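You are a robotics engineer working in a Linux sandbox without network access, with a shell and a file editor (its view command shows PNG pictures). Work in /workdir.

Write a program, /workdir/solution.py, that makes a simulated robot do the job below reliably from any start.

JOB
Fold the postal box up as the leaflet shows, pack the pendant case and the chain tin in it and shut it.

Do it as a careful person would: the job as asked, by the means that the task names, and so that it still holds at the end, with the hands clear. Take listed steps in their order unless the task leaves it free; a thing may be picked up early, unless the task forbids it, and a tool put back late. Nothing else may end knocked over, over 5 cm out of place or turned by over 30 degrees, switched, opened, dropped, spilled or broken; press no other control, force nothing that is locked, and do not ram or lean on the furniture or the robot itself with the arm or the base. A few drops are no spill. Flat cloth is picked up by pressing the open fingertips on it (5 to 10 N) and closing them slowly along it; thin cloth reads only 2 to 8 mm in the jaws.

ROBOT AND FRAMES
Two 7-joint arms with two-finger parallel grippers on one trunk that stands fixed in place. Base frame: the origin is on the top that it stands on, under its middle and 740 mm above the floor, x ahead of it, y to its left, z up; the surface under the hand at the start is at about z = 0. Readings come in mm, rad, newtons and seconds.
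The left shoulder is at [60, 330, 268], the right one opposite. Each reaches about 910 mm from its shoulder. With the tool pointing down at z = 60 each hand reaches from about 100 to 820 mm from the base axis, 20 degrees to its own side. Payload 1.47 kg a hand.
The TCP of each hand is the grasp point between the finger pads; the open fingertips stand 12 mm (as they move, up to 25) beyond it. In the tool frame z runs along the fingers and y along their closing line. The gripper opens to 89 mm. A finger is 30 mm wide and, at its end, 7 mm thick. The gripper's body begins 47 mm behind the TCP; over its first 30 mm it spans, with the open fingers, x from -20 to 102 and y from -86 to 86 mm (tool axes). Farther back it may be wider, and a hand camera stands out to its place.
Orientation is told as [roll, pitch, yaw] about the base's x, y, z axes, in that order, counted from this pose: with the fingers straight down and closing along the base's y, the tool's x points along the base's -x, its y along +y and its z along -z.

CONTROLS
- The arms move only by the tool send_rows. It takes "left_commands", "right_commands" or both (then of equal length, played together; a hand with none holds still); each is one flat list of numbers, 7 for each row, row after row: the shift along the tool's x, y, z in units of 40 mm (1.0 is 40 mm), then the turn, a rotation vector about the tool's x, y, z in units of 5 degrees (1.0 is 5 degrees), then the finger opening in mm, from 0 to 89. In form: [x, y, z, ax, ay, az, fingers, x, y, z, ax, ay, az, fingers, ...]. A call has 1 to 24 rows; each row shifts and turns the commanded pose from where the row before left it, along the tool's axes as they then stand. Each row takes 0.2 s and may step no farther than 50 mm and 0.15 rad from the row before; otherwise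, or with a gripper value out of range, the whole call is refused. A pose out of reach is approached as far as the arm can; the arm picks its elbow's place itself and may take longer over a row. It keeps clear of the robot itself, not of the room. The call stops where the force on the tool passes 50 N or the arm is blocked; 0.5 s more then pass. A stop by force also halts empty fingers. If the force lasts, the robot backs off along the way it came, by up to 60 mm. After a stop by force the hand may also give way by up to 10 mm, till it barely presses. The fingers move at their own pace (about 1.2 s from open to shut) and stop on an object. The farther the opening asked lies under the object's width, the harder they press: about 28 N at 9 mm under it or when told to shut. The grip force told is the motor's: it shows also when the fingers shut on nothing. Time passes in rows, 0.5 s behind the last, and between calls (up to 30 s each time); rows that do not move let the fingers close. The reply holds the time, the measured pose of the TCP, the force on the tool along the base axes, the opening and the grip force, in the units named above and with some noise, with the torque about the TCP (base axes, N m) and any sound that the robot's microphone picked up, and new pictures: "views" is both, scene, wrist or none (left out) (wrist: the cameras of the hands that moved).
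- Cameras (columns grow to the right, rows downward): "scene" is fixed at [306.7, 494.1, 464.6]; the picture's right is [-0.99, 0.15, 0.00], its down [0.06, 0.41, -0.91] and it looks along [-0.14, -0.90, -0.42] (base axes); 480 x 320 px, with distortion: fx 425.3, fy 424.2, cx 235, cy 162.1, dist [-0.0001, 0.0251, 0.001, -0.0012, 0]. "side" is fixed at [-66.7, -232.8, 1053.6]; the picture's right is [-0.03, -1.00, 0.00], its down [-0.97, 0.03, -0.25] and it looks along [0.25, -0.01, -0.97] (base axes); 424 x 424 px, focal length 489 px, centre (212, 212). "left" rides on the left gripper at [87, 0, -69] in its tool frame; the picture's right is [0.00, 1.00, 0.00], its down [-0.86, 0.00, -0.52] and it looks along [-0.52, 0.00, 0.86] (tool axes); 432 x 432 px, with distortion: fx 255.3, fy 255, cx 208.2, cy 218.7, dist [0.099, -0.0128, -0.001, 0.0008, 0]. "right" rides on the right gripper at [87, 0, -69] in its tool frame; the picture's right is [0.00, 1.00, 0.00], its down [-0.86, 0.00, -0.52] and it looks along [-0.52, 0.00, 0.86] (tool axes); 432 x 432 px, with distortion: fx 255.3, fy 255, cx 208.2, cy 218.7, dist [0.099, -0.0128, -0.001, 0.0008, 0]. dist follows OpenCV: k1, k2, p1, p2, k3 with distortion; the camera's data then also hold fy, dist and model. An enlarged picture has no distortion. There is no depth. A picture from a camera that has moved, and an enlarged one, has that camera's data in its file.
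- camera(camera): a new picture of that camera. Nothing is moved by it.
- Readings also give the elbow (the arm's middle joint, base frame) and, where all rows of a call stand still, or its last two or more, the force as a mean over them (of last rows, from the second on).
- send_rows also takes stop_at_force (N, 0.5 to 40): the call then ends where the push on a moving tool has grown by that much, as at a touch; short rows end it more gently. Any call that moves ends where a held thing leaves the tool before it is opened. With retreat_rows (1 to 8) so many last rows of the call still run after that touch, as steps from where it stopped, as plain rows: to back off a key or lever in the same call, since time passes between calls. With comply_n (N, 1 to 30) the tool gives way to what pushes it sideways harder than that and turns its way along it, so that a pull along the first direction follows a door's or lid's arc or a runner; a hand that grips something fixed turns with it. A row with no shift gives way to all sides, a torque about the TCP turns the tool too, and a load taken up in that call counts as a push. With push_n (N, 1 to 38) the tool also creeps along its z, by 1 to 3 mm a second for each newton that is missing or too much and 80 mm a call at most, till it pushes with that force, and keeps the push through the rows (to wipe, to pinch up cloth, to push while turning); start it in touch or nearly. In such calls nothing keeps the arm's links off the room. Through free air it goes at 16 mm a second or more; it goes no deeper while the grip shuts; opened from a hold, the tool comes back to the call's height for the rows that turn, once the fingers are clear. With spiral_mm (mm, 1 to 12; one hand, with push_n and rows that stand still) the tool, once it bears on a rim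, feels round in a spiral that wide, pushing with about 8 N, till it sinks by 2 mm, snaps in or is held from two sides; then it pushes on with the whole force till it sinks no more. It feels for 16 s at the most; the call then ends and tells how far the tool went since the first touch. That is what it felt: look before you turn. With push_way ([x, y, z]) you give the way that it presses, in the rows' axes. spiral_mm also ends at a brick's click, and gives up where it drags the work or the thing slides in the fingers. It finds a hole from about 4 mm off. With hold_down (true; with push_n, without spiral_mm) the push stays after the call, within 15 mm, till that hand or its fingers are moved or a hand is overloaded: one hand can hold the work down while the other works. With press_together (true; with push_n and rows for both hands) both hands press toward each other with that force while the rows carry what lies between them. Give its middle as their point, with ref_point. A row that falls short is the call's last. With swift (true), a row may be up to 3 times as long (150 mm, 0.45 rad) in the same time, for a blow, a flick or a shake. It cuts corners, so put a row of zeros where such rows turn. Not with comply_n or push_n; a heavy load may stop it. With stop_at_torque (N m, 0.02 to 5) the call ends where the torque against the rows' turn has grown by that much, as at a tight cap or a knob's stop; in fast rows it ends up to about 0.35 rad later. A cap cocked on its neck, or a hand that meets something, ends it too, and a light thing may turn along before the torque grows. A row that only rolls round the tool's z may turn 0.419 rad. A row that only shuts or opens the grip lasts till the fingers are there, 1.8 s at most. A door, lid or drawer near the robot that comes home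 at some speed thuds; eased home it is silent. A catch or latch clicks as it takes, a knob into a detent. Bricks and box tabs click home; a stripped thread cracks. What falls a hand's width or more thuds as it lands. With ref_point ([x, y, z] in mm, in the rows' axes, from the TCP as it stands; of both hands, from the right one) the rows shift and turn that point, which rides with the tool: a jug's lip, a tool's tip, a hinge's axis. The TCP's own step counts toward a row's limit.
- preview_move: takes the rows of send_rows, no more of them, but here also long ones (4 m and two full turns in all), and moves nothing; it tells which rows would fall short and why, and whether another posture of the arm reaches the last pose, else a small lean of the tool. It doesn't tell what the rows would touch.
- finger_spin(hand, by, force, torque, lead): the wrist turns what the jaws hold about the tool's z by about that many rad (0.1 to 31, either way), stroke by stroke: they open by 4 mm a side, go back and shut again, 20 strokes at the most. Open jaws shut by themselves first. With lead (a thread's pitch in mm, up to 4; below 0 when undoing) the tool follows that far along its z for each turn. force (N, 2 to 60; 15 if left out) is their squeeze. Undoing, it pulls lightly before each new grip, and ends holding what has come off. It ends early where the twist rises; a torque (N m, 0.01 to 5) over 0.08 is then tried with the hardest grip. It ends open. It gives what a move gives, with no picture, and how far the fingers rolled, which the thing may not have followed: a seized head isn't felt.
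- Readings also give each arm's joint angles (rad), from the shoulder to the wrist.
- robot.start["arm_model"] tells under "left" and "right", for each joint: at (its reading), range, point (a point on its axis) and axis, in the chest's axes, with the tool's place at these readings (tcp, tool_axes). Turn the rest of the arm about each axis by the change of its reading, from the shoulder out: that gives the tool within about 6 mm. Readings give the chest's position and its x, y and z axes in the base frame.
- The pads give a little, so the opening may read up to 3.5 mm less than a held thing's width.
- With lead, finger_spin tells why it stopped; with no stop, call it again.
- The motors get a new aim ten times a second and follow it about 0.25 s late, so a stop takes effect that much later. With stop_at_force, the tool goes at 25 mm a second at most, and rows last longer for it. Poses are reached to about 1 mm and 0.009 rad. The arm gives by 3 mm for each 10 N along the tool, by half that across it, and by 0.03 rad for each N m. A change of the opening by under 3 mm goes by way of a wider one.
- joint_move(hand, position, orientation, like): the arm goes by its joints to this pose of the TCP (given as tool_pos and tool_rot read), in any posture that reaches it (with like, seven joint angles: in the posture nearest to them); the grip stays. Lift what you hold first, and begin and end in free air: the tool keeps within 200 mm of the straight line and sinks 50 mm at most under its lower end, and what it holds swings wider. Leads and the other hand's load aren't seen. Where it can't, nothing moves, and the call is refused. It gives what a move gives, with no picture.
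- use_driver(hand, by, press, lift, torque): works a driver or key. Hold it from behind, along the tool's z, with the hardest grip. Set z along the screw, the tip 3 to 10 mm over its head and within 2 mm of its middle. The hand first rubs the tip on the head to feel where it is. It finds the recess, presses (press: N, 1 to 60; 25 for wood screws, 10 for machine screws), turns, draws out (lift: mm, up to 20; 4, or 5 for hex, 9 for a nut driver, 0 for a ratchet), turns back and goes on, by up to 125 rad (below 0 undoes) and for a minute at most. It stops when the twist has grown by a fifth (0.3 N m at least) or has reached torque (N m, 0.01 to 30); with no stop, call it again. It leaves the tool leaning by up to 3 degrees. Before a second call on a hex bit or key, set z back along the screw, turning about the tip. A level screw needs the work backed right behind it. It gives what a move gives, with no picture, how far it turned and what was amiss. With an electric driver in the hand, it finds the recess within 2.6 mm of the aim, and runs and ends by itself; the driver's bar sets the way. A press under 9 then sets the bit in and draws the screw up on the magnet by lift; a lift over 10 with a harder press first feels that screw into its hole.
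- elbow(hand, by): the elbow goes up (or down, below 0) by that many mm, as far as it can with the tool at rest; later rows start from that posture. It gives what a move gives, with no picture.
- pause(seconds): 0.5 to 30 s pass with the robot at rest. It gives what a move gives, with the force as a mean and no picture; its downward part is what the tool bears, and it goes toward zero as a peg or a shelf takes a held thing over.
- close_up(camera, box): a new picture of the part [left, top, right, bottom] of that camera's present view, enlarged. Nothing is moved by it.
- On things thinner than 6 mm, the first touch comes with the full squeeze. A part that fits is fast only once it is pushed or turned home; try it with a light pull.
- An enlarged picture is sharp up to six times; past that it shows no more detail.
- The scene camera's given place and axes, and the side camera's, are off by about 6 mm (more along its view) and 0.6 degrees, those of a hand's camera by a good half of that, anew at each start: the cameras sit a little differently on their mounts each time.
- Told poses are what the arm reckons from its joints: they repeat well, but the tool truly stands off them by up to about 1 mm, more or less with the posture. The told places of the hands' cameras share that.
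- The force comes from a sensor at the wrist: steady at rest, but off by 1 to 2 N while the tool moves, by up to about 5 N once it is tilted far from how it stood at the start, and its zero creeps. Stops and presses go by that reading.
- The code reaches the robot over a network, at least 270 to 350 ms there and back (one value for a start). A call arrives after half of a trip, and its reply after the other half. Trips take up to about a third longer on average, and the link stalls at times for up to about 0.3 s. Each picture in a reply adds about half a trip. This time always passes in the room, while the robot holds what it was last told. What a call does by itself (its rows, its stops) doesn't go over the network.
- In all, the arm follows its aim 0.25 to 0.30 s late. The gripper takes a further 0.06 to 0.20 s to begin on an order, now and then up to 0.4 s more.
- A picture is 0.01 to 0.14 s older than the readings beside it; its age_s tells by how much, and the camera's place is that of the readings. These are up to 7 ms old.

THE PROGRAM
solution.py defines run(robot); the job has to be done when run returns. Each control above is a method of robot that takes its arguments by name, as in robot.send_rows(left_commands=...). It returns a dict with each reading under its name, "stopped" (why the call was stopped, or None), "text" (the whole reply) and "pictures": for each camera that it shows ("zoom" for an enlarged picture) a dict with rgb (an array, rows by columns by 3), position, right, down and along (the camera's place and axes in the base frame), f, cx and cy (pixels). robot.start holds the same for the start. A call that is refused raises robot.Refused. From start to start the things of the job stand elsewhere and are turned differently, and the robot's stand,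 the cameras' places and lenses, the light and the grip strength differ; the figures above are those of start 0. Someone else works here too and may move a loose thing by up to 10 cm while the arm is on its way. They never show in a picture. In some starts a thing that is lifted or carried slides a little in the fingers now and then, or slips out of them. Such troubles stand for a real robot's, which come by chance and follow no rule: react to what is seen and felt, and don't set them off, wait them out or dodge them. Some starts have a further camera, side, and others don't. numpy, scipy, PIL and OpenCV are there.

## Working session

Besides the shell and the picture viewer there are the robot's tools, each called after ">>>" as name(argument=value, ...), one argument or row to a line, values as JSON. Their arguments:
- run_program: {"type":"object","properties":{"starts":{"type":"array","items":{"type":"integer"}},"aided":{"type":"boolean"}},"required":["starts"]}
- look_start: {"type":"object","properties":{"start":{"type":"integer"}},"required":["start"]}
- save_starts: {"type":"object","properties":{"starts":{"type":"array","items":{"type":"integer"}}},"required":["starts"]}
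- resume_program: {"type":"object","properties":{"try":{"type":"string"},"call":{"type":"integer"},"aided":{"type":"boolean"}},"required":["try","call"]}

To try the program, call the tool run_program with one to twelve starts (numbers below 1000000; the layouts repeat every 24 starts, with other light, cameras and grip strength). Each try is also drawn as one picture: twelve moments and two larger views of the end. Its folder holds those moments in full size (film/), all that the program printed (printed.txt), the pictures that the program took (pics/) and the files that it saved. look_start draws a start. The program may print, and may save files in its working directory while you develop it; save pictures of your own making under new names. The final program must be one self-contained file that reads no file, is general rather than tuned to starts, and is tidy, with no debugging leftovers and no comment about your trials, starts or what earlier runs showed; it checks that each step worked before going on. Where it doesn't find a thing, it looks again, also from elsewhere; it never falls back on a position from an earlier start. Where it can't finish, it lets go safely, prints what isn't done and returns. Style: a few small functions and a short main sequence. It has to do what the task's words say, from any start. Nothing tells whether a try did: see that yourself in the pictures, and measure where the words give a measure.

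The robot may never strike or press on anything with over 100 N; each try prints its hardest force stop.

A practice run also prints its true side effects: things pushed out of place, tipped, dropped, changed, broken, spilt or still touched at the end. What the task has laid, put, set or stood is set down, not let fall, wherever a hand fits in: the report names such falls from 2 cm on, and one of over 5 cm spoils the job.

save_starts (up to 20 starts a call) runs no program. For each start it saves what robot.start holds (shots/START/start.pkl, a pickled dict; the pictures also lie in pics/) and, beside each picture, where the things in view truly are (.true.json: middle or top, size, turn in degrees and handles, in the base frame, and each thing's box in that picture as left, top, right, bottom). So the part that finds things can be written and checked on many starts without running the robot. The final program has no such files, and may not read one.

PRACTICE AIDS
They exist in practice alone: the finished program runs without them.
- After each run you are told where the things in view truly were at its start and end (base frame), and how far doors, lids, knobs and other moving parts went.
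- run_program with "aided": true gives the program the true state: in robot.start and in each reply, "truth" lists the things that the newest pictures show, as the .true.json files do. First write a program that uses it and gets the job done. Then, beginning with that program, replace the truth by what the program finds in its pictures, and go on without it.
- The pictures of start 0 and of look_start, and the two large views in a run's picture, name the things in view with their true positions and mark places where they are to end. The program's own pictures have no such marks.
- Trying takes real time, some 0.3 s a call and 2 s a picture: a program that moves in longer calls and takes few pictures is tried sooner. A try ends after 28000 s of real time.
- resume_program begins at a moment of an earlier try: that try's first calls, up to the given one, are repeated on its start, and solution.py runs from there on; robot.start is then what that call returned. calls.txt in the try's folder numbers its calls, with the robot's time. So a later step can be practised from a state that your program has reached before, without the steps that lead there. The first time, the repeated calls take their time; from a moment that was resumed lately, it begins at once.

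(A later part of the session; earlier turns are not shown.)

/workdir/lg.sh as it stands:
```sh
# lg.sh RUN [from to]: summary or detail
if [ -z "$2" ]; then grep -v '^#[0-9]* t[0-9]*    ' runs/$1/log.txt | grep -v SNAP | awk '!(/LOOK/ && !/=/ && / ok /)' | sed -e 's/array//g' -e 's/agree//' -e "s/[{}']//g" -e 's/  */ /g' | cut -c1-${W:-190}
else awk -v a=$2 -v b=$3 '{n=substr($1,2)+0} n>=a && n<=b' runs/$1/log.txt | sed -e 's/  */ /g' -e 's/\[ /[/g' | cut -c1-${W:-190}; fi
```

```bash
cd /workdir; cat src/5_steps.py
```

```text
# ---------------------------------------------------------------- the steps, in the frame of the box

HOVER = 115.0
PAD = 15.5
# The outer profile of a finger: thickness against distance from its end.
FINGER = np.array([(0, 0), (3, 0), (6, 3), (13, 10), (13, 40)], float)
SIDE_NAME = {1: "right", -1: "left"}


def above(pose, height=HOVER):
    return pose.moved(UP * (height - pose.tip[2]))


def on_card(spot, axes, height=CARD):
    """Shut fingers whose lowest edge rests on a level surface."""
    return Pose(np.r_[spot[:2], height + abs(axes[2, 0]) * 15 + abs(axes[2, 1]) * 3.5], axes)


def hold(hand, pose, load, way=None):
    """Comes to a pose from above, or by the given way, and presses there."""
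    hand.move(way[:1] if way else [above(pose)])
    hand.move((way or []) + [pose.moved(UP * 8)], step=12 if way else 25)
    hand.tare()
    hand.move([pose, pose.bearing(0.75 * load)], step=4)
    hand.check_resistance(UP, load[2] / 3 - 3)
    hand.press(load)


def let_go(hand, pose):
    hand.move([pose.moved(UP), pose.moved(UP * 12)], step=8)
    hand.move([pose.moved(UP * 12 - pose.axes[:, 2] * 100)])


def behind(crease, out, distance, lean, toward, camera):
    """A fingertip on the card in line with a fold; the headings count from the one away from the fold."""
    return on_card(crease - heading(out) * distance, tool(out + 180 + camera, lean, out + 180 + toward))


def hold_behind(hand, crease, out, **holding):
    pose = behind(crease, out, **holding)
    hold(hand, pose, UP * 32 - heading(out) * 4)
    return pose


def hold_lid(hand, crease, out, **holding):
    """Eases the raised lid down onto the table, as the empty box rocks back with it, and holds it there.
    Returns the way that lets it up again."""
    pose, pivot = behind(crease, out, **holding), np.array([0, 71.6, 0])
    arc = [Pose(pivot + turn(heading(0), angle) @ (pose.tip + UP * 3 - pivot), turn(heading(0), angle / 2) @ pose.axes)
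           for angle in (10, 22, 34, 46)]
    arc.append(arc[-1].moved(-60 * arc[-1].axes[:, 2]))
    hold(hand, pose, UP * 32 - heading(out) * 4, arc[::-1])
    return [pose.moved(UP), pose.moved(UP * 6)] + arc


def lift_edge(hand, crease, out, width, preload, angle, sag=0.0, finger=None):
    """Raises a panel, unless it is up already, by the friction of a fingertip pressed against its edge;
    a panel that bends gets shorter by `sag` mm a degree. A `finger` other than the side of the shut ones is
    a pose about its touching point. Returns the pose function of that point: distance from the crease, and height."""
    outward, weighed = heading(out), finger is None
    finger = finger or Pose(outward * PAD, tool(out))

    def at(distance, height):
        return finger.moved(crease + outward * distance + UP * height)

    def lifting(a):
        radial, tangent = outward * cos(a) + UP * sin(a), UP * cos(a) - outward * sin(a)
        reach = width - sag * a
        pose = at(reach * cos(a) + 1.5 * sin(a), table + reach * sin(a)).moved(extra)
        return pose.bearing(radial * preload - tangent * 210 / width)

    hand.move([at(width + 8, HOVER)])
    for _ in range(3):
        hand.move([at(width + 8, 10)], step=25)
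        hand.tare()
        hand.move([at(width + 8, 0).bearing(UP * 5)], step=4)
        tip, force = hand.feel()
        table, down = (tip[2] - finger.tip[2], UP * 2.5) if force[2] > 1.5 else (-1.5, np.zeros(3))
        pushes = (4, 0), (0, 1.5), (0, preload)
        hand.move([at(width + gap, table).bearing(down + outward * push) for gap, push in pushes], step=4)
        extra = hand.press(down + outward * (preload + 1), tries=5)
        tip, force = hand.feel()
        error, _, ridden = (tip - at(width, table).tip) @ tool(out) * [1, 1, -1]
        if error > 7 or table > 2.5 or ridden > 2:
            raise Upset("the fingertip missed the edge")
        if error < -14 or force @ outward < preload - 4:
            hand.move([at(width + 6, 3)], step=8)
            return at
        hand.move([lifting(a) for a in np.linspace(0, angle, 9)[1:]], step=max(6, width / 10))
        force = hand.feel()[1]
        crease = crease + outward * error
        hand.move([at(width * cos(angle) + 7, width * sin(angle) - 4), at(width + 6, width * sin(angle) - 12)], step=12)
        if force @ outward > preload + 4.5:
            raise Upset("the panel does not bend at its crease")
        if np.linalg.norm(force) > 2.5 or not weighed:
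            return at
        preload += 1.5
    raise Upset("the edge slips off the fingertip")


def stand_up(hand, crease, out, width):
    """Lifts a short panel, gets under it and pushes it upright."""
    at, outward = lift_edge(hand, crease, out, width, 11, 38), heading(out)
    hand.move([at(width + 6, 3), at(width - 1, 3).bearing(outward * 7), at(width * 0.92, 12).bearing(outward * 7),
               at(width * 0.75, 21).bearing(outward * 5), at(width * 0.4, 25), at(0, 26)], step=6)
    hand.check_resistance(outward, 1.2)
    return at


def overfold(hand, at, out, radius, angle, last_load):
    """Bends an upright panel on, so that it springs back to upright."""
    arc = [at(radius * cos(a) - 1.5 * sin(a), 1.5 + radius * sin(a) - 1.5 * cos(a)) for a in np.r_[125:angle:15, angle]]
    hand.move([pose.bearing(heading(out) * 2 + UP * 2) for pose in arc[:-1]] + [arc[-1].bearing(last_load)], step=6)


def fold_side(work, aid, side, along, **holding):
    out = 90 - 90 * side
    crease = np.array([86.5 * side, along, 0])
    held = hold_behind(aid, crease, out, **holding)
    at = stand_up(work, crease, out, 51.5)
    overfold(work, at, out, 38, 151, heading(out) * 4 + UP * 12)
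    work.wait(9)
    work.move([at(30, 26), at(30, HOVER)], step=15)
    let_go(aid, held)


def pinch(hand, pose, opening):
    hand.move([above(pose.opened(opening))])
    hand.move([above(pose.opened(opening), 65)])
    hand.move([pose.opened(opening)], step=12)
    hand.grip(0)


def unpinch(hand, pose, opening):
    hand.grip(opening)
    hand.move([above(pose.opened(opening))], step=25)


def fold_ear(work, aid, side, end, lean, camera):
    """One hand pinches the side while the other sweeps its ear round, nearly flat against it."""
    held = Pose(np.array([86.5 * side, (22 * sin(lean) / cos(lean) - 46) * end, 30]), tool(-90 * end, lean, -90 * end))
    axes = tool(90 * end + camera, 8, 90 * end)

    def pushing(angle):
        ear = np.array([-side * sin(angle), end * cos(angle), 0])
        ahead = np.array([-side * cos(angle), -end * sin(angle), 0])
        back = 1.5 + 13 * abs(ahead @ axes[:, 1]) + PAD * abs(ahead @ axes[:, 0])
        return Pose(np.array([86.5 * side, 68.3 * end, 16]) + 38 * ear - back * ahead, axes)

    pinch(aid, held, 50)
    work.move([above(pushing(-95))])
    work.move([above(pushing(-95), 65)])
    work.move([pushing(-95)], step=12)
    work.check_free()
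    work.move([pushing(a) for a in np.r_[-75, -55, -30:170:15, 170]], step=7)
    work.move([pushing(a) for a in range(150, 45, -15)], step=12)
    work.move([above(pushing(60))], step=25)
    unpinch(aid, held, 50)


def raise_front(work, aid, flip, slant, lean, camera):
    """The far edge is lifted a little; then the pad of a slanting finger gets under the wall and stands it up."""
    crease, outward = np.array([0, -71.6, 0]), heading(-90)

    def at(distance, height, part=1.0):
        tip = crease + outward * (distance - 38 * cos(slant)) + UP * (height + 38 * sin(slant))
        return Pose(tip, tool(-90 + (flip + 90) * part, slant * part, -90), 76)

    def under(angle):
        radial, tangent = outward * cos(angle) + UP * sin(angle), UP * cos(angle) - outward * sin(angle)
        ramp = max(90 - slant, angle)
        spot = 53 * radial - 1.5 * tangent + UP * 1.5 - 10 * (outward * cos(ramp) + UP * sin(ramp))
        return at(spot @ outward, spot[2]).bearing(radial * 2 - tangent * 5)

    held = hold_behind(aid, crease, -90, distance=107.6, lean=lean, toward=0, camera=camera)
    lift_edge(work, crease, -90, 107.4, 8, 42, sag=0.06)
    work.move([at(150, 70, 1 / 3), at(135, 70, 2 / 3), at(118, 60)])
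    work.move([at(118, 5)], step=20)
    work.move([at(60, 4)] + [under(angle) for angle in (15, 25, 35, 45, 55, 70, 80, 89)], step=6)
    away = under(55).moved(-110 * under(55).axes[:, 2])
    work.move([under(70).moved(0), under(55).moved(0), away], step=15)
    let_go(aid, held)


def roll_front(work, aid, flip, lean, camera):
    """Open fingers roll the inner wall over the ears, pinch the double wall and press its tabs home.
    The pinch strokes upward, which eases the tabs over the floor."""

    def at(inward, height, tilt, grip):
        tip = np.array([0, -71.6 + inward - grip / 2 * cos(tilt), height - grip / 2 * sin(tilt)])
        return Pose(tip, tool(flip, tilt, -90), grip)

    def along(angle):
        return np.array([-cos(angle), sin(angle)])

    def touching(wall, bend, distance):
        normal = along(wall + bend + 90)
        profile = FINGER @ [[cos(25), sin(25)], [-sin(25), cos(25)]]
        spot = [0, 1.5] + 51.6 * along(wall) + 6.8 * along(wall + 0.7 * bend) + distance * along(wall + bend) - 1.5 * normal
        return at(*(spot - profile[np.argmax(profile @ normal)]), 25, 50)

    held = hold_behind(aid, np.array([0, -71.6, 0]), -90, distance=107.6, lean=lean, toward=0, camera=camera)
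    work.move([above(at(-112, 60, 25, 50), 150)])
    work.move([at(-112, 60, 25, 50)], step=25)
    roll = (45, 15, 34), (58, 18, 34), (70, 22, 34), (80, 28, 34), (84, 42, 37), (82, 58, 40), (81, 74, 41), (80, 90, 41)
    work.move([touching(*angles) for angles in roll] + [at(37, 52, 20, 48), at(35, 40, 14, 44)], step=5, swing=2.3)
    nearer = held.moved([0, -29, 0])
    aid.move([held.moved(UP * 5), nearer.moved(UP * 5), nearer], step=10)
    aid.move([nearer.bearing(UP * 28)], step=4)
    aid.press(UP * 28)
    work.move([at(31, 30, 9, 37), at(28, 20, 4, 33), at(27, 9, 0, 29)], step=5, swing=2.3)
    wall = Pose(np.array([0, -68.2, 16]), tool(flip))
    for _ in range(4):
        work.move([wall.moved([0, 6, -6]), wall.bearing([0, 5, -9])], step=1.6)
        if work.width() < 12:
            break
        work.grip(work.width() + 5)
        work.move([at(work.width() - 3, 9, 0, work.width())], step=5)
    work.move([wall], step=4)
    work.grip(0)
    work.check_width(12, 6)
    let_go(aid, nearer)
    work.move([wall.moved(-2 * UP).bearing(UP * 12)], step=4)
    work.grip(30)
    work.move([above(wall.opened(30), 75)], step=25)
    top = Pose(np.array([0, -66, WALL_TOP]), tool(flip))
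    work.grip(0)
    work.move([top.moved(UP * 7)])
    work.move([top, top.bearing(UP * 28)], step=2.5)
    work.move([top.moved(UP * 2), above(top)], step=15)


def fold_wing(work, aid, side, **holding):
    out = 90 - 90 * side
    crease = np.array([82 * side, 202, 0])
    way_up = hold_lid(aid, crease, out, **holding)
    at = stand_up(work, crease, out, 43)
    overfold(work, at, out, 33, 168, heading(out) + UP * 4)
    work.wait(2)
    work.move([at(-10, 35), at(25, 35), at(25, HOVER)], step=15)
    aid.move(way_up, step=9)


def fold_flap(work, aid, **holding):
    """The flap is bent only to upright: what springs back of it keeps the lid shut."""
    crease = np.array([0, 255.7, 0])
    way_up = hold_lid(aid, crease, 90, **holding)
    at = stand_up(work, crease, 90, 42.8)
    work.move([at(35, 26), at(35, HOVER)], step=15)
    aid.move(way_up, step=9)


def on_floor(across, camera, lean, toward):
    return on_card((across, 36), tool(camera, lean, toward))


def level(work, aid, **touching):
    """A fingertip on its floor brings the box, which may have stayed rocked back, down flat again."""
    pose = on_floor(**touching)
    work.move([above(pose, 150)])
    work.move([pose.moved(UP * 45)], step=20)
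    work.lower(pose.moved(UP * 2))
    work.move([above(pose, 150)], step=25)


def raise_back(work, aid, flip, **holding):
    """The far edge is lifted a little, so that a slanting finger gets under it. Then the flap is pinched
    and swung up, under a pull that keeps the lid in line with the back wall."""
    crease = np.array([0, 71.6, 0])

    def radial(angle):
        return np.array([0, cos(angle), sin(angle)])

    def pad(distance, angle, lean, grip=30, depth=0):
        tip = crease + distance * radial(angle) + grip / 2 * radial(180 - lean) - depth * radial(90 - lean)
        return Pose(tip, tool(flip, lean, 90), grip)

    def taut(angle):
        pose = pad(reach - (angle - 45) / 25, angle, min(90 - angle, 38), 0)
        return pose.bearing(-6 * radial(angle) - 1.5 * radial(angle + 90))

    held = hold_behind(aid, crease, 90, **holding)
    finger = pad(0, 0, 14).moved(-crease)
    crease = lift_edge(work, crease, 90, 226.9, 9, 38, sag=0.03, finger=finger)(0, 1.5).tip - finger.tip
    work.move([pad(236, 0.5, 38)], step=20)
    work.move([pad(227 - 0.085 * angle, angle, 38, depth=17) for angle in (4, 12, 20, 28, 35, 42)], step=12)
    work.tare()
    work.grip(0)
    work.check_width(4, 2.5)
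    work.press(-6 * radial(45))
    reach = np.linalg.norm(work.feel()[0] - crease)
    work.move([taut(a) for a in range(50, 87, 6)], step=14)
    work.wait(3)
    work.move([taut(a).moved(0) for a in (76, 66, 56, 47)], step=20)
    work.grip(30)
    work.move([pad(275, 43, 35)], step=15)
    let_go(aid, held)


def shut_lid(work, aid, flip, work_tilt, aid_tilt):
    """One hand brings the lid over and straddles the back corner; the other tucks the flap in."""
    back_crease, lid_crease = np.array([71.6, 1.5]), np.array([71.6, 52.6])

    def at(spot, lean):
        tip = np.array([0, spot[0] + 40 * cos(lean), spot[1] - 40 * sin(lean)])
        return Pose(tip, tool(flip, lean, 90), 80).tilted(1, work_tilt)

    def front_edge(inward, height, lean):
        axes = tool(-90, lean, -90)
        return Pose(np.array([0, inward, height]) + PAD * axes[:, 0], axes).tilted(0, aid_tilt)

    def under(crease, distance, angle):
        normal = np.array([sin(angle), -cos(angle)])
        profile = FINGER[:4] @ [[-cos(38), sin(38)], [sin(38), cos(38)]]
        touching = profile[3 if angle < 60 else np.argmin(profile @ normal)]
        return at(crease + distance * heading(angle)[:2] + 1.5 * normal - touching, 38)

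    def lid(ajar, load=(0, 0, 0)):
        lean = min(38, ajar + 15)
        spot = 73.6 - 80 * cos(lean)
        return at((spot, 52.6 + (1.5 + (71.6 - spot) * sin(ajar)) / cos(ajar)), lean).bearing(load)

    def flap(ajar, bend, distance, lean, load=(0, 0, 0)):
        a, b = 180 - ajar, 180 - ajar + bend
        spot = lid_crease + 133.1 * heading(a)[:2] + distance * heading(b)[:2] + 1.5 * heading(b - 90)[:2]
        return front_edge(*spot, lean).bearing(load)

    held = front_edge(-70.2 + 31 * cos(35), WALL_TOP + 31 * sin(35), 35)
    hold(aid, held, np.array([0, -1, 22]))
    work.move([above(under(back_crease, 225, 21), 190)])
    work.move([under(back_crease, *spot) for spot in ((225, 21), (195, 21), (171, 24))], step=15)
    work.move([under(back_crease, *spot) for spot in ((171, 32), (171, 42), (166, 55), (158, 68), (152, 82))]
              + [under(lid_crease, *spot) for spot in ((100, 97), (97, 112))], step=10)
    work.move([under(lid_crease, 93, 127), under(lid_crease, 88, 137)], step=6)
    aid.move([held, held.moved(UP * 4), front_edge(-115, 80, 35), front_edge(-120, 125, 35)], step=10)
    work.move([lid(32, (0, 1, 2)), lid(25, (0, 1, 2))], step=5)
    aid.move([flap(25, 25, 36, 35)], step=10)
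    aid.move([flap(25, 45, 34, 35), flap(25, 62, 33, 33, (0, -1, 1)), flap(25, 80, 33, 28, (0, -3, 1))], step=5)
    tuck = (0, -3, 0)
    work.move([lid(24, (0, 2, 1))], step=4, partner=[flap(24, 95, 33, 22, tuck), flap(24, 108, 33, 15, tuck)])
    work.move([lid(19, (0, 2.5, 2))], step=3, partner=[flap(19, 108, 29, 15, tuck)])
    work.move([lid(14, (0, 2.5, 4))], step=3, partner=[flap(14, 104, 17, 15, tuck)])
    work.move([lid(12, (0, 0, 3))], step=4, partner=[front_edge(-80, 70, 15)])
    aid.move([front_edge(-110, HOVER, 15)], step=20)
    work.move([lid(ajar, (0, 1, 5)) for ajar in (8, 4, 2)], step=3)
    work.move([lid(3), at((2, 66), 15), at((20, 130), 15)], step=8)


def press_lid(work, aid, camera, lean, along):
    """A fingertip that bridges lid and front wall brings the lid down flush."""
    pose = on_card((along, -60), tool(camera, lean), WALL_TOP)
    work.move([above(pose)])
    work.move([pose.moved(UP * 22)], step=20)
    work.move([pose, pose.bearing(UP * 16)], step=3)
    work.check_resistance(UP, 5)
    if work.feel()[0][2] > pose.tip[2] + 4:
        raise Upset("the lid does not go down")
    work.move([pose.moved(UP * 3), above(pose)], step=15)


def grasp(spot, floor, camera, lean, width):
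    """Fingers that hold a thing which lies on this floor."""
    return on_card(spot, tool(camera, lean, camera), floor + 4)._replace(grip=width)


def pick_up(work, aid, floor, **grasping):
    pose = grasp((0, 0), floor, **grasping)
    wide = pose.opened(pose.grip + 24)
    work.move([above(wide)])
    work.move([wide.moved(UP * 24)], step=20)
    work.lower(wide)
    excess = work.feel()[0][2] - pose.tip[2]
    if excess > 12:
        raise Upset("a finger came down on something")
    work.move([wide.moved(UP * max(excess - 2, 0))])
    work.clasp(pose.grip)
    work.move([above(pose, 80)], step=15)
    work.check_width(pose.grip, 6)


def set_down(work, aid, spot, floor, **grasping):
    """Lowers a held thing till it lies on the floor, and lets it go."""
    pose = grasp(spot, floor, **grasping)
    work.move([above(pose, 85)])
    work.move([pose.moved(UP * 22)], step=15)
    work.lower(pose.moved(-6 * UP))
    work.check_width(pose.grip, 6)
    work.grip(pose.grip + 14)
    work.move([above(pose.opened(pose.grip + 14))], step=20)


def drag(work, aid, pose, places):
    """A fingertip pressed on the flat blank draws it along, though not all the way."""
    hold(work, pose, UP * 8)
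    work.move([pose.seen_from(place).bearing(UP * 8 - 4 * unit(places[-1])) for place in places], step=12)
    work.move([above(pose.seen_from(places[-1]))], step=20)


def nudge(work, aid, pose, places):
    """A fingertip on the table pushes an edge of the flat blank round."""
    clear = pose.moved(10 * pose.axes[:, 0] * np.sign(pose.axes[:, 0] @ pose.tip))
    work.move([above(clear)])
    work.move([clear.moved(UP * 10)], step=25)
    work.tare()
    work.move([clear.bearing(UP * 4)], step=4)
    work.move([pose.seen_from(place).bearing(UP * 3) for place in places], step=8)
    work.move([clear.moved(UP * 2).seen_from(places[-1]), above(clear.seen_from(places[-1]))], step=15)


def slide(work, aid, pose, places):
    """Takes the box through these places by a wall that stands."""
    pinch(work, pose, 45)
    work.check_width(7, 5.5)
    work.move([pose.moved(UP / 2).seen_from(place) for place in places], step=16, swing=4)
    unpinch(work, pose.seen_from(places[-1]), 45)


# A step has ways to be done, the angles that it leaves, the least angles that show it done, the angles that
# cannot change any more once it is done, those that the box passes through meanwhile, and maybe a step
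# that has to follow at once, or a thing to be fetched for it.
Step = namedtuple("Step", "name act options result proof locks passing sequel thing", defaults=({}, {}, {}, {}, None, None))
RAISED, ROCKED, UPRIGHT = {"back wall": 36, "lid": 8}, {"floor": 42, "back wall": 42, "lid": 0}, {"back wall": 87}
LEANS, TILTS = (0, -15, 12, -28, 20, 26), (0, 18, -18)
STEEP = [dict(lean=lean, camera=0) for lean in (27, 35)]


def varied(options, **choices):
    return [{**option, **dict(zip(choices, values))} for values in product(*choices.values()) for option in options]


def leaning(*pairs):
    return [dict(lean=lean, toward=toward) for lean, toward in pairs]


def holds(*distances):
    leans = leaning((20, 0), (0, 0), (22, 45), (22, -45), (25, 85), (25, -85), (32, 0))
    return varied(leans, distance=distances, camera=(0, 45, -45, 90, -90, 130, -130))


def upright(*parts):
    """These parts at right angles, on either side."""
    return {f"{name} {part}": 90 for name in SIDE_NAME.values() for part in parts}


def packing(thing, across):
    """The step that puts a thing into the box, by the grasps that fit between its walls."""
    cameras, rim = (0, 180) if len(thing.yaws) > 1 else (0, 180, 30, -30, 150, -150), walls(TRAY)
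    grasps = varied([dict(spot=(across, 2), floor=CARD, width=thing.width)], lean=LEANS, camera=cameras)
    ways = [way for way in grasps if gaps_between(hand_at(grasp(**way)), rim).min() > 2]
    return Step(thing.name, set_down, ways, thing=thing)


def levelling():
    """The step that sets the box level, by the touches that fit between its walls as it comes down."""
    leans = leaning((12, 90), (0, 90), (26, 90), (20, 45), (20, 135))
    ways = varied(leans, across=(0, 35, -35), camera=range(-180, 180, 45))
    for tilt, height in (34, 110), (34, 70), (34, 26), (17, 12), (0, 2):
        rim = walls({**TRAY, "floor": tilt})
        ways = [way for way in ways if gaps_between(hand_at(on_floor(**way).moved(UP * height)), rim).min() > 0]
    return Step("floor", level, ways)


DOUBLE_WALL = {"front wall": 90, "wall top": 90, "inner wall": 90}
TRAY = {**upright("side", "front ear", "back ear"), **DOUBLE_WALL, **RAISED}
LEVEL = levelling()
SIDES = [Step(f"{name} side", partial(fold_side, side=side), varied(holds(108, 130), along=(0, 35, -35)),
              result={f"{name} side": 90, f"{name} front ear": -25, f"{name} back ear": -25}, proof={f"{name} side": 78})
         for side, name in SIDE_NAME.items()]
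EARS = [Step(f"{name} {word} ear", partial(fold_ear, side=side, end=end),
             varied([{}], lean=(15, 25), camera=(0, 30, -30, 60, -60)),
             result={f"{name} {word} ear": 85}, proof={f"{name} {word} ear": 50})
        for side, name in SIDE_NAME.items() for end, word in ((-1, "front"), (1, "back"))]
FRONT = Step("front wall", raise_front, varied(STEEP, flip=(0, -180), slant=(35, 28)),
             result={"front wall": 45, "wall top": 14, "inner wall": 2}, proof={"front wall": 28})
ROLL = Step("inner wall", roll_front, varied(STEEP, flip=(0, 180)),
            result=DOUBLE_WALL, proof={"front wall": 75, "wall top": 40, "inner wall": 60},
            locks={"front wall": 89.5, "wall top": 93, "inner wall": 86, **upright("side", "front ear")})
BACK = Step("back wall", raise_back, varied(holds(62, 82), flip=(0, 180)),
            result=RAISED, proof={"back wall": 18}, passing=UPRIGHT)
WINGS = [Step(f"{name} wing", partial(fold_wing, side=side), holds(110, 128),
              result={f"{name} wing": 90}, proof={f"{name} wing": 78}, passing=ROCKED, sequel=LEVEL)
         for side, name in SIDE_NAME.items()]
FLAP = Step("flap", fold_flap, holds(80, 100), result={"flap": 45}, locks={"flap": 45}, passing=ROCKED, sequel=LEVEL)
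SHUT = Step("lid", shut_lid, varied([{}], work_tilt=TILTS, aid_tilt=TILTS, flip=(0, 180)),
            result={"back wall": 87, "lid": 91, "flap": 88}, proof={"back wall": 78, "lid": 78},
            locks={"flap": 88, **upright("wing", "back ear")}, passing=UPRIGHT)
FLUSH = Step("lid's edge", press_lid, varied([{}], lean=(0, 15, -15, 30, -30), along=(0, 35, -35), camera=(-90, 90)),
             result={"lid": 92}, proof={"lid": 70})
PACKING = [packing(thing, across) for thing, across in zip(THINGS, (38, -38))]
STAGES = [SIDES, EARS, [FRONT], [ROLL], [BACK], WINGS, [FLAP], PACKING, [SHUT], [FLUSH]]
```

```bash
cd /workdir; cat src/1_arm.py | sed -n 1,195p; ./lg.sh 057_start219 | tail -60
```

```text
"""Folds a postal box, packs the pendant case and the chain tin in it, and shuts it.

The hand cameras map the table and follow the box. Each fold is written once, in the frame of the
box, and is first sketched against the map to choose the hands and a place where both have room.
Lengths are in mm and forces in N; angles are in degrees, except those of the joints.
"""
import copy
import heapq
from collections import namedtuple
from functools import lru_cache, partial
from itertools import product

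import cv2
import numpy as np
from scipy import ndimage, sparse
from scipy.sparse.csgraph import dijkstra
from scipy.spatial.transform import Rotation

HANDS = ("left", "right")
OTHER = {"left": "right", "right": "left"}
UP = np.array([0.0, 0.0, 1.0])


class Failure(Exception):
    """The job cannot go on."""


class Upset(Exception):
    """A step met something unforeseen and has to begin anew."""


# ---------------------------------------------------------------- geometry

def sin(angle):
    return np.sin(np.radians(angle))


def cos(angle):
    return np.cos(np.radians(angle))


def heading(angle):
    """Level unit vector at this angle from x."""
    return np.array([cos(angle), sin(angle), 0.0])


def unit(vectors):
    return vectors / np.maximum(np.linalg.norm(vectors, axis=-1, keepdims=True), 1e-9)


def turn(axis, angle):
    """Rotation matrices about one axis by one or many angles."""
    cross = np.cross(np.eye(3), axis)
    angle = np.asarray(angle, float)[..., None, None]
    return np.eye(3) + sin(angle) * cross + (1 - cos(angle)) * (cross @ cross)


def to_base(place, points):
    """Points of a frame at place (x, y, yaw) in the base frame; either may be many."""
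    place = np.asarray(place, float)
    shift = place * [1, 1, 0]
    return points @ np.swapaxes(turn(UP, place[..., 2]), -1, -2) + shift[..., None, :]


def tool(camera, lean=0.0, toward=0.0):
    """Axes of a tool that points down, camera to one heading, its body leaning toward another."""
    upright = np.stack([heading(camera), heading(camera - 90), -UP], axis=1)
    return turn(heading(toward + 90), lean) @ upright


def tip_length(grip):
    """How far the fingertips stand beyond the TCP at this opening."""
    return np.interp(grip, [0, 20, 30, 45, 60, 70, 80, 89], [24.6, 25.4, 25, 23.8, 21, 18.8, 15.8, 12.4])


class Pose(namedtuple("Pose", "tip axes grip load", defaults=(0.0, (0.0, 0.0, 0.0)))):
    """Where the fingertips are, the tool's axes, the opening, and the force that the tool bears."""

    @property
    def tcp(self):
        return self.tip - self.axes[..., 2] * tip_length(self.grip)

    def moved(self, shift):
        return self._replace(tip=self.tip + shift, load=np.zeros(3))

    def bearing(self, load):
        return self._replace(load=np.asarray(load, float))

    def opened(self, grip):
        shift = self.axes[..., 2] * (tip_length(grip) - tip_length(self.grip))
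        return self._replace(tip=self.tip + shift, grip=grip)

    def tilted(self, axis, angle):
        """Tilted about the tool's x (0) or y (1), and drawn back by what a corner of the fingertips then stands out."""
        back = self.axes[:, 2] * abs(sin(angle)) * (3, 15)[axis]
        return self._replace(tip=self.tip - back, axes=self.axes @ turn(np.eye(3)[axis], angle))

    def seen_from(self, place):
        """This pose of a frame at place (one or many) in the base frame."""
        spin = turn(UP, np.asarray(place, float)[..., 2])
        tip = to_base(place, np.asarray(self.tip, float)[None])[..., 0, :]
        return Pose(tip, spin @ self.axes, self.grip, spin @ self.load)


# ---------------------------------------------------------------- kinematics

SHOULDER = {"left": np.array([60.0, 330.0, 268.0]), "right": np.array([60.0, -330.0, 268.0])}
SENSE = {"left": np.array([-1, 1, -1, 1, -1, 1, -1]), "right": np.ones(7)}
LINKS = np.array([[0, 0, 0], [0, 0, 293], [52.5, 0, 0], [-77.5, 0, 342.5], [0, 0, 0], [-76, 0, 97], [0, 0, 150]])
JOINT_AXES = np.eye(3)[[2, 1, 2, 1, 2, 1, 2]]
JOINT_GIVE = np.array([0.5, 0.9, 1.5, 1.1, 0.8, 1.6, 0.0]) * 1e-6
TOOL_FLIP = np.diag([-1.0, -1.0, 1.0])
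TOOL_DOWN = np.diag([-1.0, 1.0, -1.0])

# Balls that cover the arm: link, centre (mirrored in y) and radius.
ARM_BALLS = [(0, 0, 62, -5, 54), (1, 0, 60, 70, 52), (1, 0, 0, 150, 52), (2, 0, 0, -80, 50), (2, 48, 46, -5, 50),
             (3, -40, 52, 50, 45), (3, -72, 22, 105, 45), (3, -77, 0, 160, 43), (4, 0, 0, -125, 43),
             (4, 0, 22, -70, 40), (4, 0, 40, -8, 45), (5, -35, 0, 0, 47), (5, -76, 0, 0, 44), (5, -76, 0, 50, 43)]
ARM_BALLS = np.array(sorted({(k, x, side * y, z, r) for k, x, y, z, r in ARM_BALLS for side in (1, -1)}))
ARM_PARTS = len(ARM_BALLS)
UPPER_ARM = int((ARM_BALLS[:, 0] < 2).sum())


def hand_balls(grip):
    """Balls that cover the gripper and its camera, in the tool frame."""
    half, tip = grip / 2, tip_length(grip)
    pairs = [(0, half + 2, tip - 15, 16), (0, half + 10, tip - 42, 18), (0, max(33, half + 22), -40, 21),
             (11, 27, -70, 28), (-11, 27, -70, 28)]
    singles = [(0, 0, -105, 42), (0, 0, -140, 42), (-38, 0, -100, 23), (58, 0, -102, 18), (91, 0, -80, 26)]
    return np.array([(x, side * y, z, r) for x, y, z, r in pairs for side in (1, -1)] + singles)


def hand_at(pose):
    balls = hand_balls(pose.grip)
    return pose.tcp + balls[:, :3] @ pose.axes.T, balls[:, 3]


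def link_frames(hand, joints):
    """Origin and axes of each link, and last of the tool, for one or many postures."""
    angles = np.degrees(joints) * SENSE[hand]
    origin, axes, frames = np.broadcast_to(SHOULDER[hand], angles.shape[:-1] + (3,)), np.eye(3), []
    for k in range(7):
        axes = axes @ turn(JOINT_AXES[k], angles[..., k])
        frames.append((origin, axes))
        origin = origin + axes @ LINKS[k]
    return frames + [(origin, axes @ TOOL_FLIP)]


def body(hand, joints, grip):
    """Centres and radii of the balls that cover an arm and its hand."""
    groups = [ARM_BALLS[ARM_BALLS[:, 0] == k, 1:] for k in range(7)] + [hand_balls(grip)]
    centres = [origin[..., None, :] + balls[:, :3] @ np.swapaxes(axes, -1, -2)
               for (origin, axes), balls in zip(link_frames(hand, joints), groups)]
    return np.concatenate(centres, axis=-2), np.concatenate(groups)[:, 3]


def gaps_between(one, other):
    """Gap between each ball of one body and each of another."""
    (a, a_size), (b, b_size) = one, other
    square = (a * a).sum(-1)[..., None] + (b * b).sum(-1)[..., None, :] - 2 * a @ np.swapaxes(b, -1, -2)
    return np.sqrt(np.maximum(square, 0)) - a_size[:, None] - b_size


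def solve(hand, pose):
    """Joints that reach a pose (one or many) with the elbow up, and how many rad they have to spare."""
    upper, lower = np.hypot(52.5, 293), np.hypot(77.5, 342.5)
    along = pose.axes[..., 2]
    hub = pose.tcp - 247 * along - SHOULDER[hand]
    forearm = unit(hub * [1, 1, 0])
    for _ in range(10):
        offset = unit(forearm - along * (forearm * along).sum(-1, keepdims=True))
        x, y, z = np.moveaxis(hub - 76 * offset, -1, 0)
        stretch = (x * x + y * y + z * z - upper ** 2 - lower ** 2) / (2 * upper * lower)
        bend = np.arccos(np.clip(stretch, -1, 1))
        q1 = np.arctan2(y, x)
        q2 = np.arctan2(np.hypot(x, y), z) - np.arctan2(lower * np.sin(bend), upper + lower * np.cos(bend)) - 0.1773
        q4 = bend + 0.3998
        forearm = np.stack([np.sin(q2 + q4) * np.cos(q1), np.sin(q2 + q4) * np.sin(q1), np.cos(q2 + q4)], -1)
    elbow_axis = np.stack([-np.sin(q1), np.cos(q1), 0 * q1], -1)
    wrist_axis = unit(np.cross(forearm, along))
    q5 = np.arctan2((np.cross(elbow_axis, wrist_axis) * forearm).sum(-1), (elbow_axis * wrist_axis).sum(-1))
    q6 = np.arccos(np.clip((forearm * along).sum(-1), -1, 1))
    q7 = np.arctan2(-(pose.axes[..., 0] * wrist_axis).sum(-1), (pose.axes[..., 0] * offset).sum(-1))
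    settled = np.where((offset * np.cross(along, wrist_axis)).sum(-1) > 0.9998, 1, -1)
    inward = q1 * SENSE[hand][0]
    spare = [2.4 + inward, 1.85 - inward, (3.1 - q4) / 2, bend - 0.4, 1.7 - abs(q5), q6 - 0.27, 2.85 - abs(q7), settled]
    return np.stack([q1, q2, 0 * q1, q4, q5, q6, q7], -1) * SENSE[hand], np.min(spare, axis=0)


def compliance(hand, joints):
    """How many mm the fingertips give for each N."""
    *frames, (tcp, axes) = link_frames(hand, joints)
    tip = tcp + 25 * axes[:, 2]
    arms = np.array([np.cross(frame @ axis, tip - origin) for (origin, frame), axis in zip(frames, JOINT_AXES)])
    return 0.12 * np.eye(3) + 0.16 * np.outer(axes[:, 2], axes[:, 2]) + arms.T * JOINT_GIVE @ arms
#15 t24 SPOT (pendant case, ([ 172., -176., 36.]), None, None) (chain tin, ([ 248., -132., 0.]), None, None) last [ 248. -132. 0.]
#21 t40 ACT fold_side side: 1 right lean: 25, toward: -85, distance: 130, camera: 0, along: 0
#42 t85 LOOK 2 ok [174.8 116.4 -77.1] err 185 17 rs=92/nan rfe=-25/nan rbe=-26/nan
#46 t99 ACT slide left pose: ([86.5, 0. , 30. ]), places: ([-232.5, 238.8, 30. ])
#61 t128 ACT fold_side side: -1 left lean: 25, toward: -85, distance: 130, camera: 0, along: 35
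#65 t138 !! Upset stopped in row 4 (right hand): the arm was blocked (hand on something outside); the commanded pose is now the measured one
#68 t141 LOOK 2 ok [355.5 396.5 -46.9] err 235 5 ls=0/nan lfe=0/nan lbe=0/nan
#72 t146 ACT fold_side side: -1 left lean: 22, toward: -45, distance: 108, camera: 0, along: 0
#76 t156 !! Upset stopped in row 4 (right hand): the arm was blocked; the commanded pose is now the measured one
#79 t159 LOOK 2 ok [355.3 396.2 -46.9] err 207 4 ls=0/nan lfe=0/nan lbe=0/nan
#83 t164 ACT fold_side side: -1 left lean: 22, toward: -45, distance: 130, camera: 0, along: 0
#87 t174 !! Upset stopped in row 4 (right hand): the arm was blocked; the commanded pose is now the measured one
#90 t177 LOOK 2 ok [355.1 396.2 -46.9] err 220 6 ls=0/nan lfe=0/nan lbe=0/nan
#94 t182 ACT fold_side side: -1 left lean: 25, toward: -85, distance: 130, camera: 0, along: 0
#98 t192 !! Upset stopped in row 4 (right hand): the arm was blocked (hand on something outside); the commanded pose is now the measured one
#101 t195 LOOK 2 ok [354.7 396.9 -46.9] err 249 3 ls=0/nan lfe=0/nan lbe=0/nan
#105 t216 ACT slide left pose: ([86.5, 0. , 30. ]), places: ([ 2.1, -0.3, 352.6])
#119 t241 ACT fold_side side: -1 left lean: 22, toward: -45, distance: 108, camera: 0, along: 0
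#123 t250 !! Upset stopped in row 4 (right hand): the arm was blocked; the commanded pose is now the measured one
```

```bash
cd /workdir; cat t_blk2.py; grep -n "AT " runs/057_start219/log.txt | head -5; sed -n 60,68p runs/057_start219/calls.txt | cut -c1-300; cat tail.py
```

```text
import glob,re,collections
ok=collections.Counter(); bl=[]
for f in glob.glob('runs/0[3-5]*/log.txt'):
    for l in open(f):
        if ' se ' not in l: continue
        for m in re.finditer(r'F\[([^\]]*)\] g[\d.]+ e(\d+)',l):
            F=[float(x) for x in m.group(1).split()]; e=int(m.group(2))
            if 'STOP' not in l and F[2]>15: ok[e]+=1
        if 'blocked' in l: bl.append(f[5:18]+' '+l[:130].strip())
print(sorted(ok.items())); print('\n'.join(bl))
63:#65 t138       AT l tcp[268.2, 537.8, 139.8] rot[0.0, 0.0, -0.824] q[-0.778, -0.492, -0.005, 2.772, -0.005, 0.862, 1.538] r tcp[402.7, 379.8, 25.5] rot[-0.491, -0.035, 2.328] q[1.197, 1.122, -0.094, 1.073, -0.173, 0.49, 2.133] {'right_commands': [-0.0, 0.06, 0.06, 0.0, 0.0, 0.0, 0.0, -0.0, 0.06, 0.06, 0.0, 0.0, 0.0, 0.0, -0.0, 0.06, 0.06, 0.0, 0.0, 0.0, 0.0, -0.0, 0.06, 0.06, 0.0, 0.0, 0.0, 0.0]}
76:#76 t156       AT l tcp[245.2, 514.5, 139.9] rot[0.0, 0.002, -0.815] q[-0.78, -0.641, -0.002, 2.868, -0.003, 0.915, 1.546] r tcp[368.2, 369.6, 28.9] rot[-0.33, -0.271, 2.369] q[1.121, 1.038, 0.024, 1.18, 0.227, 0.532, 1.773] {'right_commands': [0.01, 0.05, 0.06, 0.0, 0.0, 0.0, 0.0, 0.01, 0.05, 0.06, 0.0, 0.0, 0.0, 0.0, 0.01, 0.05, 0.06, 0.0, 0.0, 0.0, 0.0, 0.01, 0.05, 0.06, 0.0, 0.0, 0.0, 0.0]}
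89:#87 t174       AT l tcp[245.0, 513.6, 140.0] rot[0.0, 0.002, -0.815] q[-0.778, -0.646, -0.002, 2.869, -0.003, 0.916, 1.546] r tcp[383.5, 354.3, 29.5] rot[-0.325, -0.267, 2.372] q[1.089, 1.012, 0.028, 1.222, 0.244, 0.529, 1.723] {'right_commands': [0.01, 0.05, 0.06, 0.0, 0.0, 0.0, 0.0, 0.01, 0.05, 0.06, 0.0, 0.0, 0.0, 0.0, 0.01, 0.05, 0.06, 0.0, 0.0, 0.0, 0.0, 0.01, 0.05, 0.06, 0.0, 0.0, 0.0, 0.0]}
102:#98 t192       AT l tcp[245.0, 513.6, 140.0] rot[0.0, 0.002, -0.815] q[-0.778, -0.646, -0.002, 2.869, -0.003, 0.916, 1.546] r tcp[376.2, 355.6, 25.2] rot[-0.482, -0.037, 2.33] q[1.225, 0.988, -0.098, 1.321, -0.223, 0.389, 2.199] {'right_commands': [0.01, 0.06, 0.05, 0.0, 0.0, 0.0, 0.0, 0.01, 0.06, 0.05, 0.0, 0.0, 0.0, 0.0, 0.01, 0.06, 0.05, 0.0, 0.0, 0.0, 0.0, 0.01, 0.06, 0.05, 0.0, 0.0, 0.0, 0.0]}
129:#123 t250       AT l tcp[258.5, 527.9, 139.1] rot[0.0, 0.0, -0.941] q[-0.789, -0.552, 0.005, 2.815, 0.005, 0.878, 1.414] r tcp[363.8, 367.8, 29.0] rot[-0.328, -0.272, 2.244] q[1.134, 1.014, 0.021, 1.232, 0.138, 0.485, 1.976] {'right_commands': [0.02, 0.04, 0.06, 0.0, 0.0, 0.0, 0.0, 0.02, 0.04, 0.06, 0.0, 0.0, 0.0, 0.0, 0.02, 0.04, 0.06, 0.0, 0.0, 0.0, 0.0, 0.02, 0.04, 0.06, 0.0, 0.0, 0.0, 0.0]}
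60 128.8 s camera
61 129.3 s camera
62 130.8 s send_rows
63 132.8 s send_rows
64 135.8 s send_rows
65 138.1 s send_rows
66 141.0 s send_rows
67 141.4 s camera
68 141.8 s camera
# ======== development tail ========
import pickle,os,sys,glob,time,traceback,zlib
np.set_printoptions(precision=1,suppress=True,linewidth=200)
class Spy:
    def __init__(s,robot):
        s._r=robot; s.Refused=robot.Refused; s.start=robot.start; s.n=0; s.t=robot.start.get('t',0); s.truth={}; s.f=open('log.txt','w'); s.looks=open('looks.pkl','wb'); s.aided='truth' in robot.start; s.job=None; s.shots=[]
    def say(s,*a): print(f'#{s.n} t{s.t:.0f}',*a,file=s.f,flush=True)
    def __getattr__(s,name):
        def call(**kw):
            s.n+=1
            try: r=getattr(s._r,name)(**kw)
            except s._r.Refused as e: s.say('REFUSED',name,str(e)[:200]); raise
            s.t=r.get('t',s.t)
            if name=='camera':
                for t in r.get('truth',[]): s.truth[t['name'].replace('postal box ','')]=t
                return r
            s.truth={}; o=[]
            pl=s.job.sight.place if s.job.sight.place is not None else np.zeros(3); B=turn(UP,pl[2])
            for h in HANDS:
                if h+'_commands' in kw or kw.get('hand')==h or np.linalg.norm(r[h+'_force'])>6:
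                    R=Rotation.from_euler('xyz',r[h+'_tool_rot']).as_matrix()@TOOL_DOWN; g=r[h+'_opening']
                    e=np.linalg.norm(np.array(r[h+'_tool_pos'])-s.job.arms.aims[h].tcp)
                    o.append(f"{h[0]} {(r[h+'_tool_pos']+R[:,2]*tip_length(g)-pl*[1,1,0])@B} F{r[h+'_force']@B} g{g} e{e:.0f}"+(f" q3={r[h+'_joint angles'][2]:.1f}" if abs(r[h+'_joint angles'][2])>.25 else ''))
            s.say('  ',name[:2],*o,('STOP '+r['stopped'][:110]) if r['stopped'] else '',('HEARD '+str(r['heard'])) if r.get('heard') else '')
            if r['stopped']: s.say('      AT',*[f"{h[0]} tcp{r[h+'_tool_pos']} rot{r[h+'_tool_rot']} q{r[h+'_joint angles']}" for h in HANDS],{k:np.round(v,2).tolist() for k,v in kw.items() if k in('position','like','left_commands','right_commands')})
            if name=='send_rows' and s.aided and s.__dict__.get('acting') in TRACE:
                T={}
                for c in ('scene','left','right'):
                    for t in s._r.camera(camera=c).get('truth',[]): T[t['name'].replace('postal box ','')]=t
                A=true_state(T)[1]; s.say('      TR',*[f'{short(k)}={A[k]:.0f}' for k in TRACE[s.acting] if k in A])
            return r
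        return call
def true_state(T):
    A={('flap' if k=='lid flap' else k.replace('lid wing','wing')):t['now'] for k,t in T.items() if 'now' in t}
    K={'postal box':(0,0),'left side':(-86.5,0),'right side':(86.5,0),'back wall':(0,71.6),'front wall':(0,-71.6)}
    if abs(A.get('back wall',9))<3: K['lid']=(0,122.6)
    a=np.array([K[n] for n in K if n in T]); w=np.array([T[n].get('pivot',T[n].get('centre'))[:2] for n in K if n in T])
    if len(a)<3: return (np.r_[T['postal box']['centre'][:2],T['postal box']['yaw']] if 'postal box' in T else np.full(3,np.nan)),A
    a0,w0=a-a.mean(0),w-w.mean(0); y=np.degrees(np.arctan2((a0[:,0]*w0[:,1]-a0[:,1]*w0[:,0]).sum(),(a0*w0).sum()))
    return np.r_[w.mean(0)-turn(UP,y)[:2,:2]@a.mean(0),y],A
def short(k): return ''.join(w[0] for w in k.split()) if ' ' in k else k
def wrap(cls,name):
    def deco(f):
        old=getattr(cls,name); setattr(cls,name,lambda s,*a,**k:f(old,s,*a,**k))
    return deco
@wrap(View,'__init__')
def _(old,s,camera,picture,table,mount):
    old(s,camera,picture,table,mount); s.raw=(camera,{**{k:v for k,v in picture.items() if k!='rgb'},'png':cv2.imencode('.png',picture['rgb'])[1]},table)
@wrap(Sight,'recognise')
def _(old,s,views,guesses,unsure=None):
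    r=s.arms.robot; before=(dict(s.angles),s.tracker.mounts.copy(),s.tracker.certainty.copy()); ok=old(s,views,guesses,unsure)
    if r.aided and unsure: r.camera(camera='scene')
    tp,A=true_state(r.truth); e=(s.place-tp) if ok else np.full(3,np.nan); e[2]=(e[2]+180)%360-180
    pickle.dump(dict(n=r.n,raw=[v.raw for v in views],guesses=guesses,unsure=unsure,before=before,ok=ok,place=s.place,angles=s.angles,true=(tp,A),T=r.truth),r.looks); r.looks.flush()
    r.say('LOOK',len(views),'ok' if ok else 'FAIL',s.place,'err',e@turn(UP,tp[2]) if r.aided else '','agree',*(agreement(views,s.place,s.angles) if ok else ()),
          ' '.join(f"{short(k)}={s.angles.get(k,0):.0f}/{A.get(k,np.nan):.0f}" for k in PANELS if unsure and (k in unsure or abs(A.get(k,s.angles.get(k,0))-s.angles.get(k,0))>10)))
    return ok
@wrap(Sight,'spot_things')
def _(old,s,views,things=THINGS):
    r=s.arms.robot; p=old(s,views,things)
    pickle.dump(dict(n=r.n,raw=[v.raw for v in views],things=[t.name for t in things],T=r.truth,found=p),r.looks); r.looks.flush()
    r.say('SPOT',*[(t.name,s.things.get(t.name),r.truth.get(t.name,{}).get('centre'),r.truth.get(t.name,{}).get('yaw')) for t in things],'last',p); return p
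@wrap(Job,'act')
def _(old,s,act,option,hand,place):
    s.arms.robot.say('ACT',getattr(act,'func',act).__name__,{k:v for k,v in getattr(act,'keywords',{}).items()},hand,{k:(v[-1] if k=='places' else v.tip if k=='pose' else v) for k,v in option.items()})
    s.arms.robot.acting=getattr(act,'func',act).__name__
    try: old(s,act,option,hand,place)
    finally: s.arms.robot.acting=None
@wrap(Job,'advance')
def _(old,s):
    r=s.arms.robot; g=s.sight; r.say('SNAP',[x.name for x in s.stages[0]])
    if s.stages[0][0].name in STOP_AT: raise Failure('dev stop')
    if not os.path.exists('room.pkl'): pickle.dump(g.room.__dict__,open('room.pkl','wb'))
    pickle.dump(dict(sight={k:v for k,v in g.__dict__.items() if k not in('arms','tracker','room','latest')},tracker=g.tracker.__dict__,stages=[[x.name for x in st] for st in s.stages],
                     aims={h:tuple(a) for h,a in s.arms.aims.items()},reading={k:v for k,v in s.arms.reading.items() if k!='pictures'}),open(f'snap{r.n}.pkl','wb'))
    try: old(s)
    except (Upset,Failure) as e:
        r.say('!!',type(e).__name__,e); r.ups=r.__dict__.get('ups',0)+(not isinstance(e,Moved))
        if r.ups>=MAX_UPSETS: raise Failure('dev limit')
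        raise
@wrap(Job,'__init__')
def _(old,s,robot): old(s,robot); robot.job=s
@wrap(Sight,'survey')
def _(old,s):
    r=s.arms.robot
    if r.start.get('t',1)==0: return old(s)
    folder,n=open('/workdir/resume.txt').read().split(); folder=glob.glob(f'/workdir/runs/{folder}*')[0]
    d=pickle.load(open(f'{folder}/snap{n}.pkl','rb')); s.__dict__.update(d['sight']); s.tracker.__dict__.update(d['tracker']); r.n=int(n)
    s.room=Room.__new__(Room); s.room.__dict__.update(pickle.load(open(f'{folder}/room.pkl','rb')))
    s.arms.aims={h:Aim(*a) for h,a in d['aims'].items()}; s.arms.reading=d['reading']
    by={x.name:x for st in STAGES for x in st}; left={k for st in d['stages'] for k in st}; r.job.stages=[z for z in ([x for x in st if x.name in left] for st in STAGES) if z]
MAX_UPSETS=5
TRACE={}
STOP_AT=()
_run=run
def run(robot):
    spy=Spy(robot)
    try: _run(spy)
    except Exception: spy.say(traceback.format_exc()); print('CRASH')
    if spy.aided:
        for c in spy.start['pictures'] if 0 else ('scene','left','right'): spy.camera(camera=c)
        spy.say('END',*true_state(spy.truth))
```

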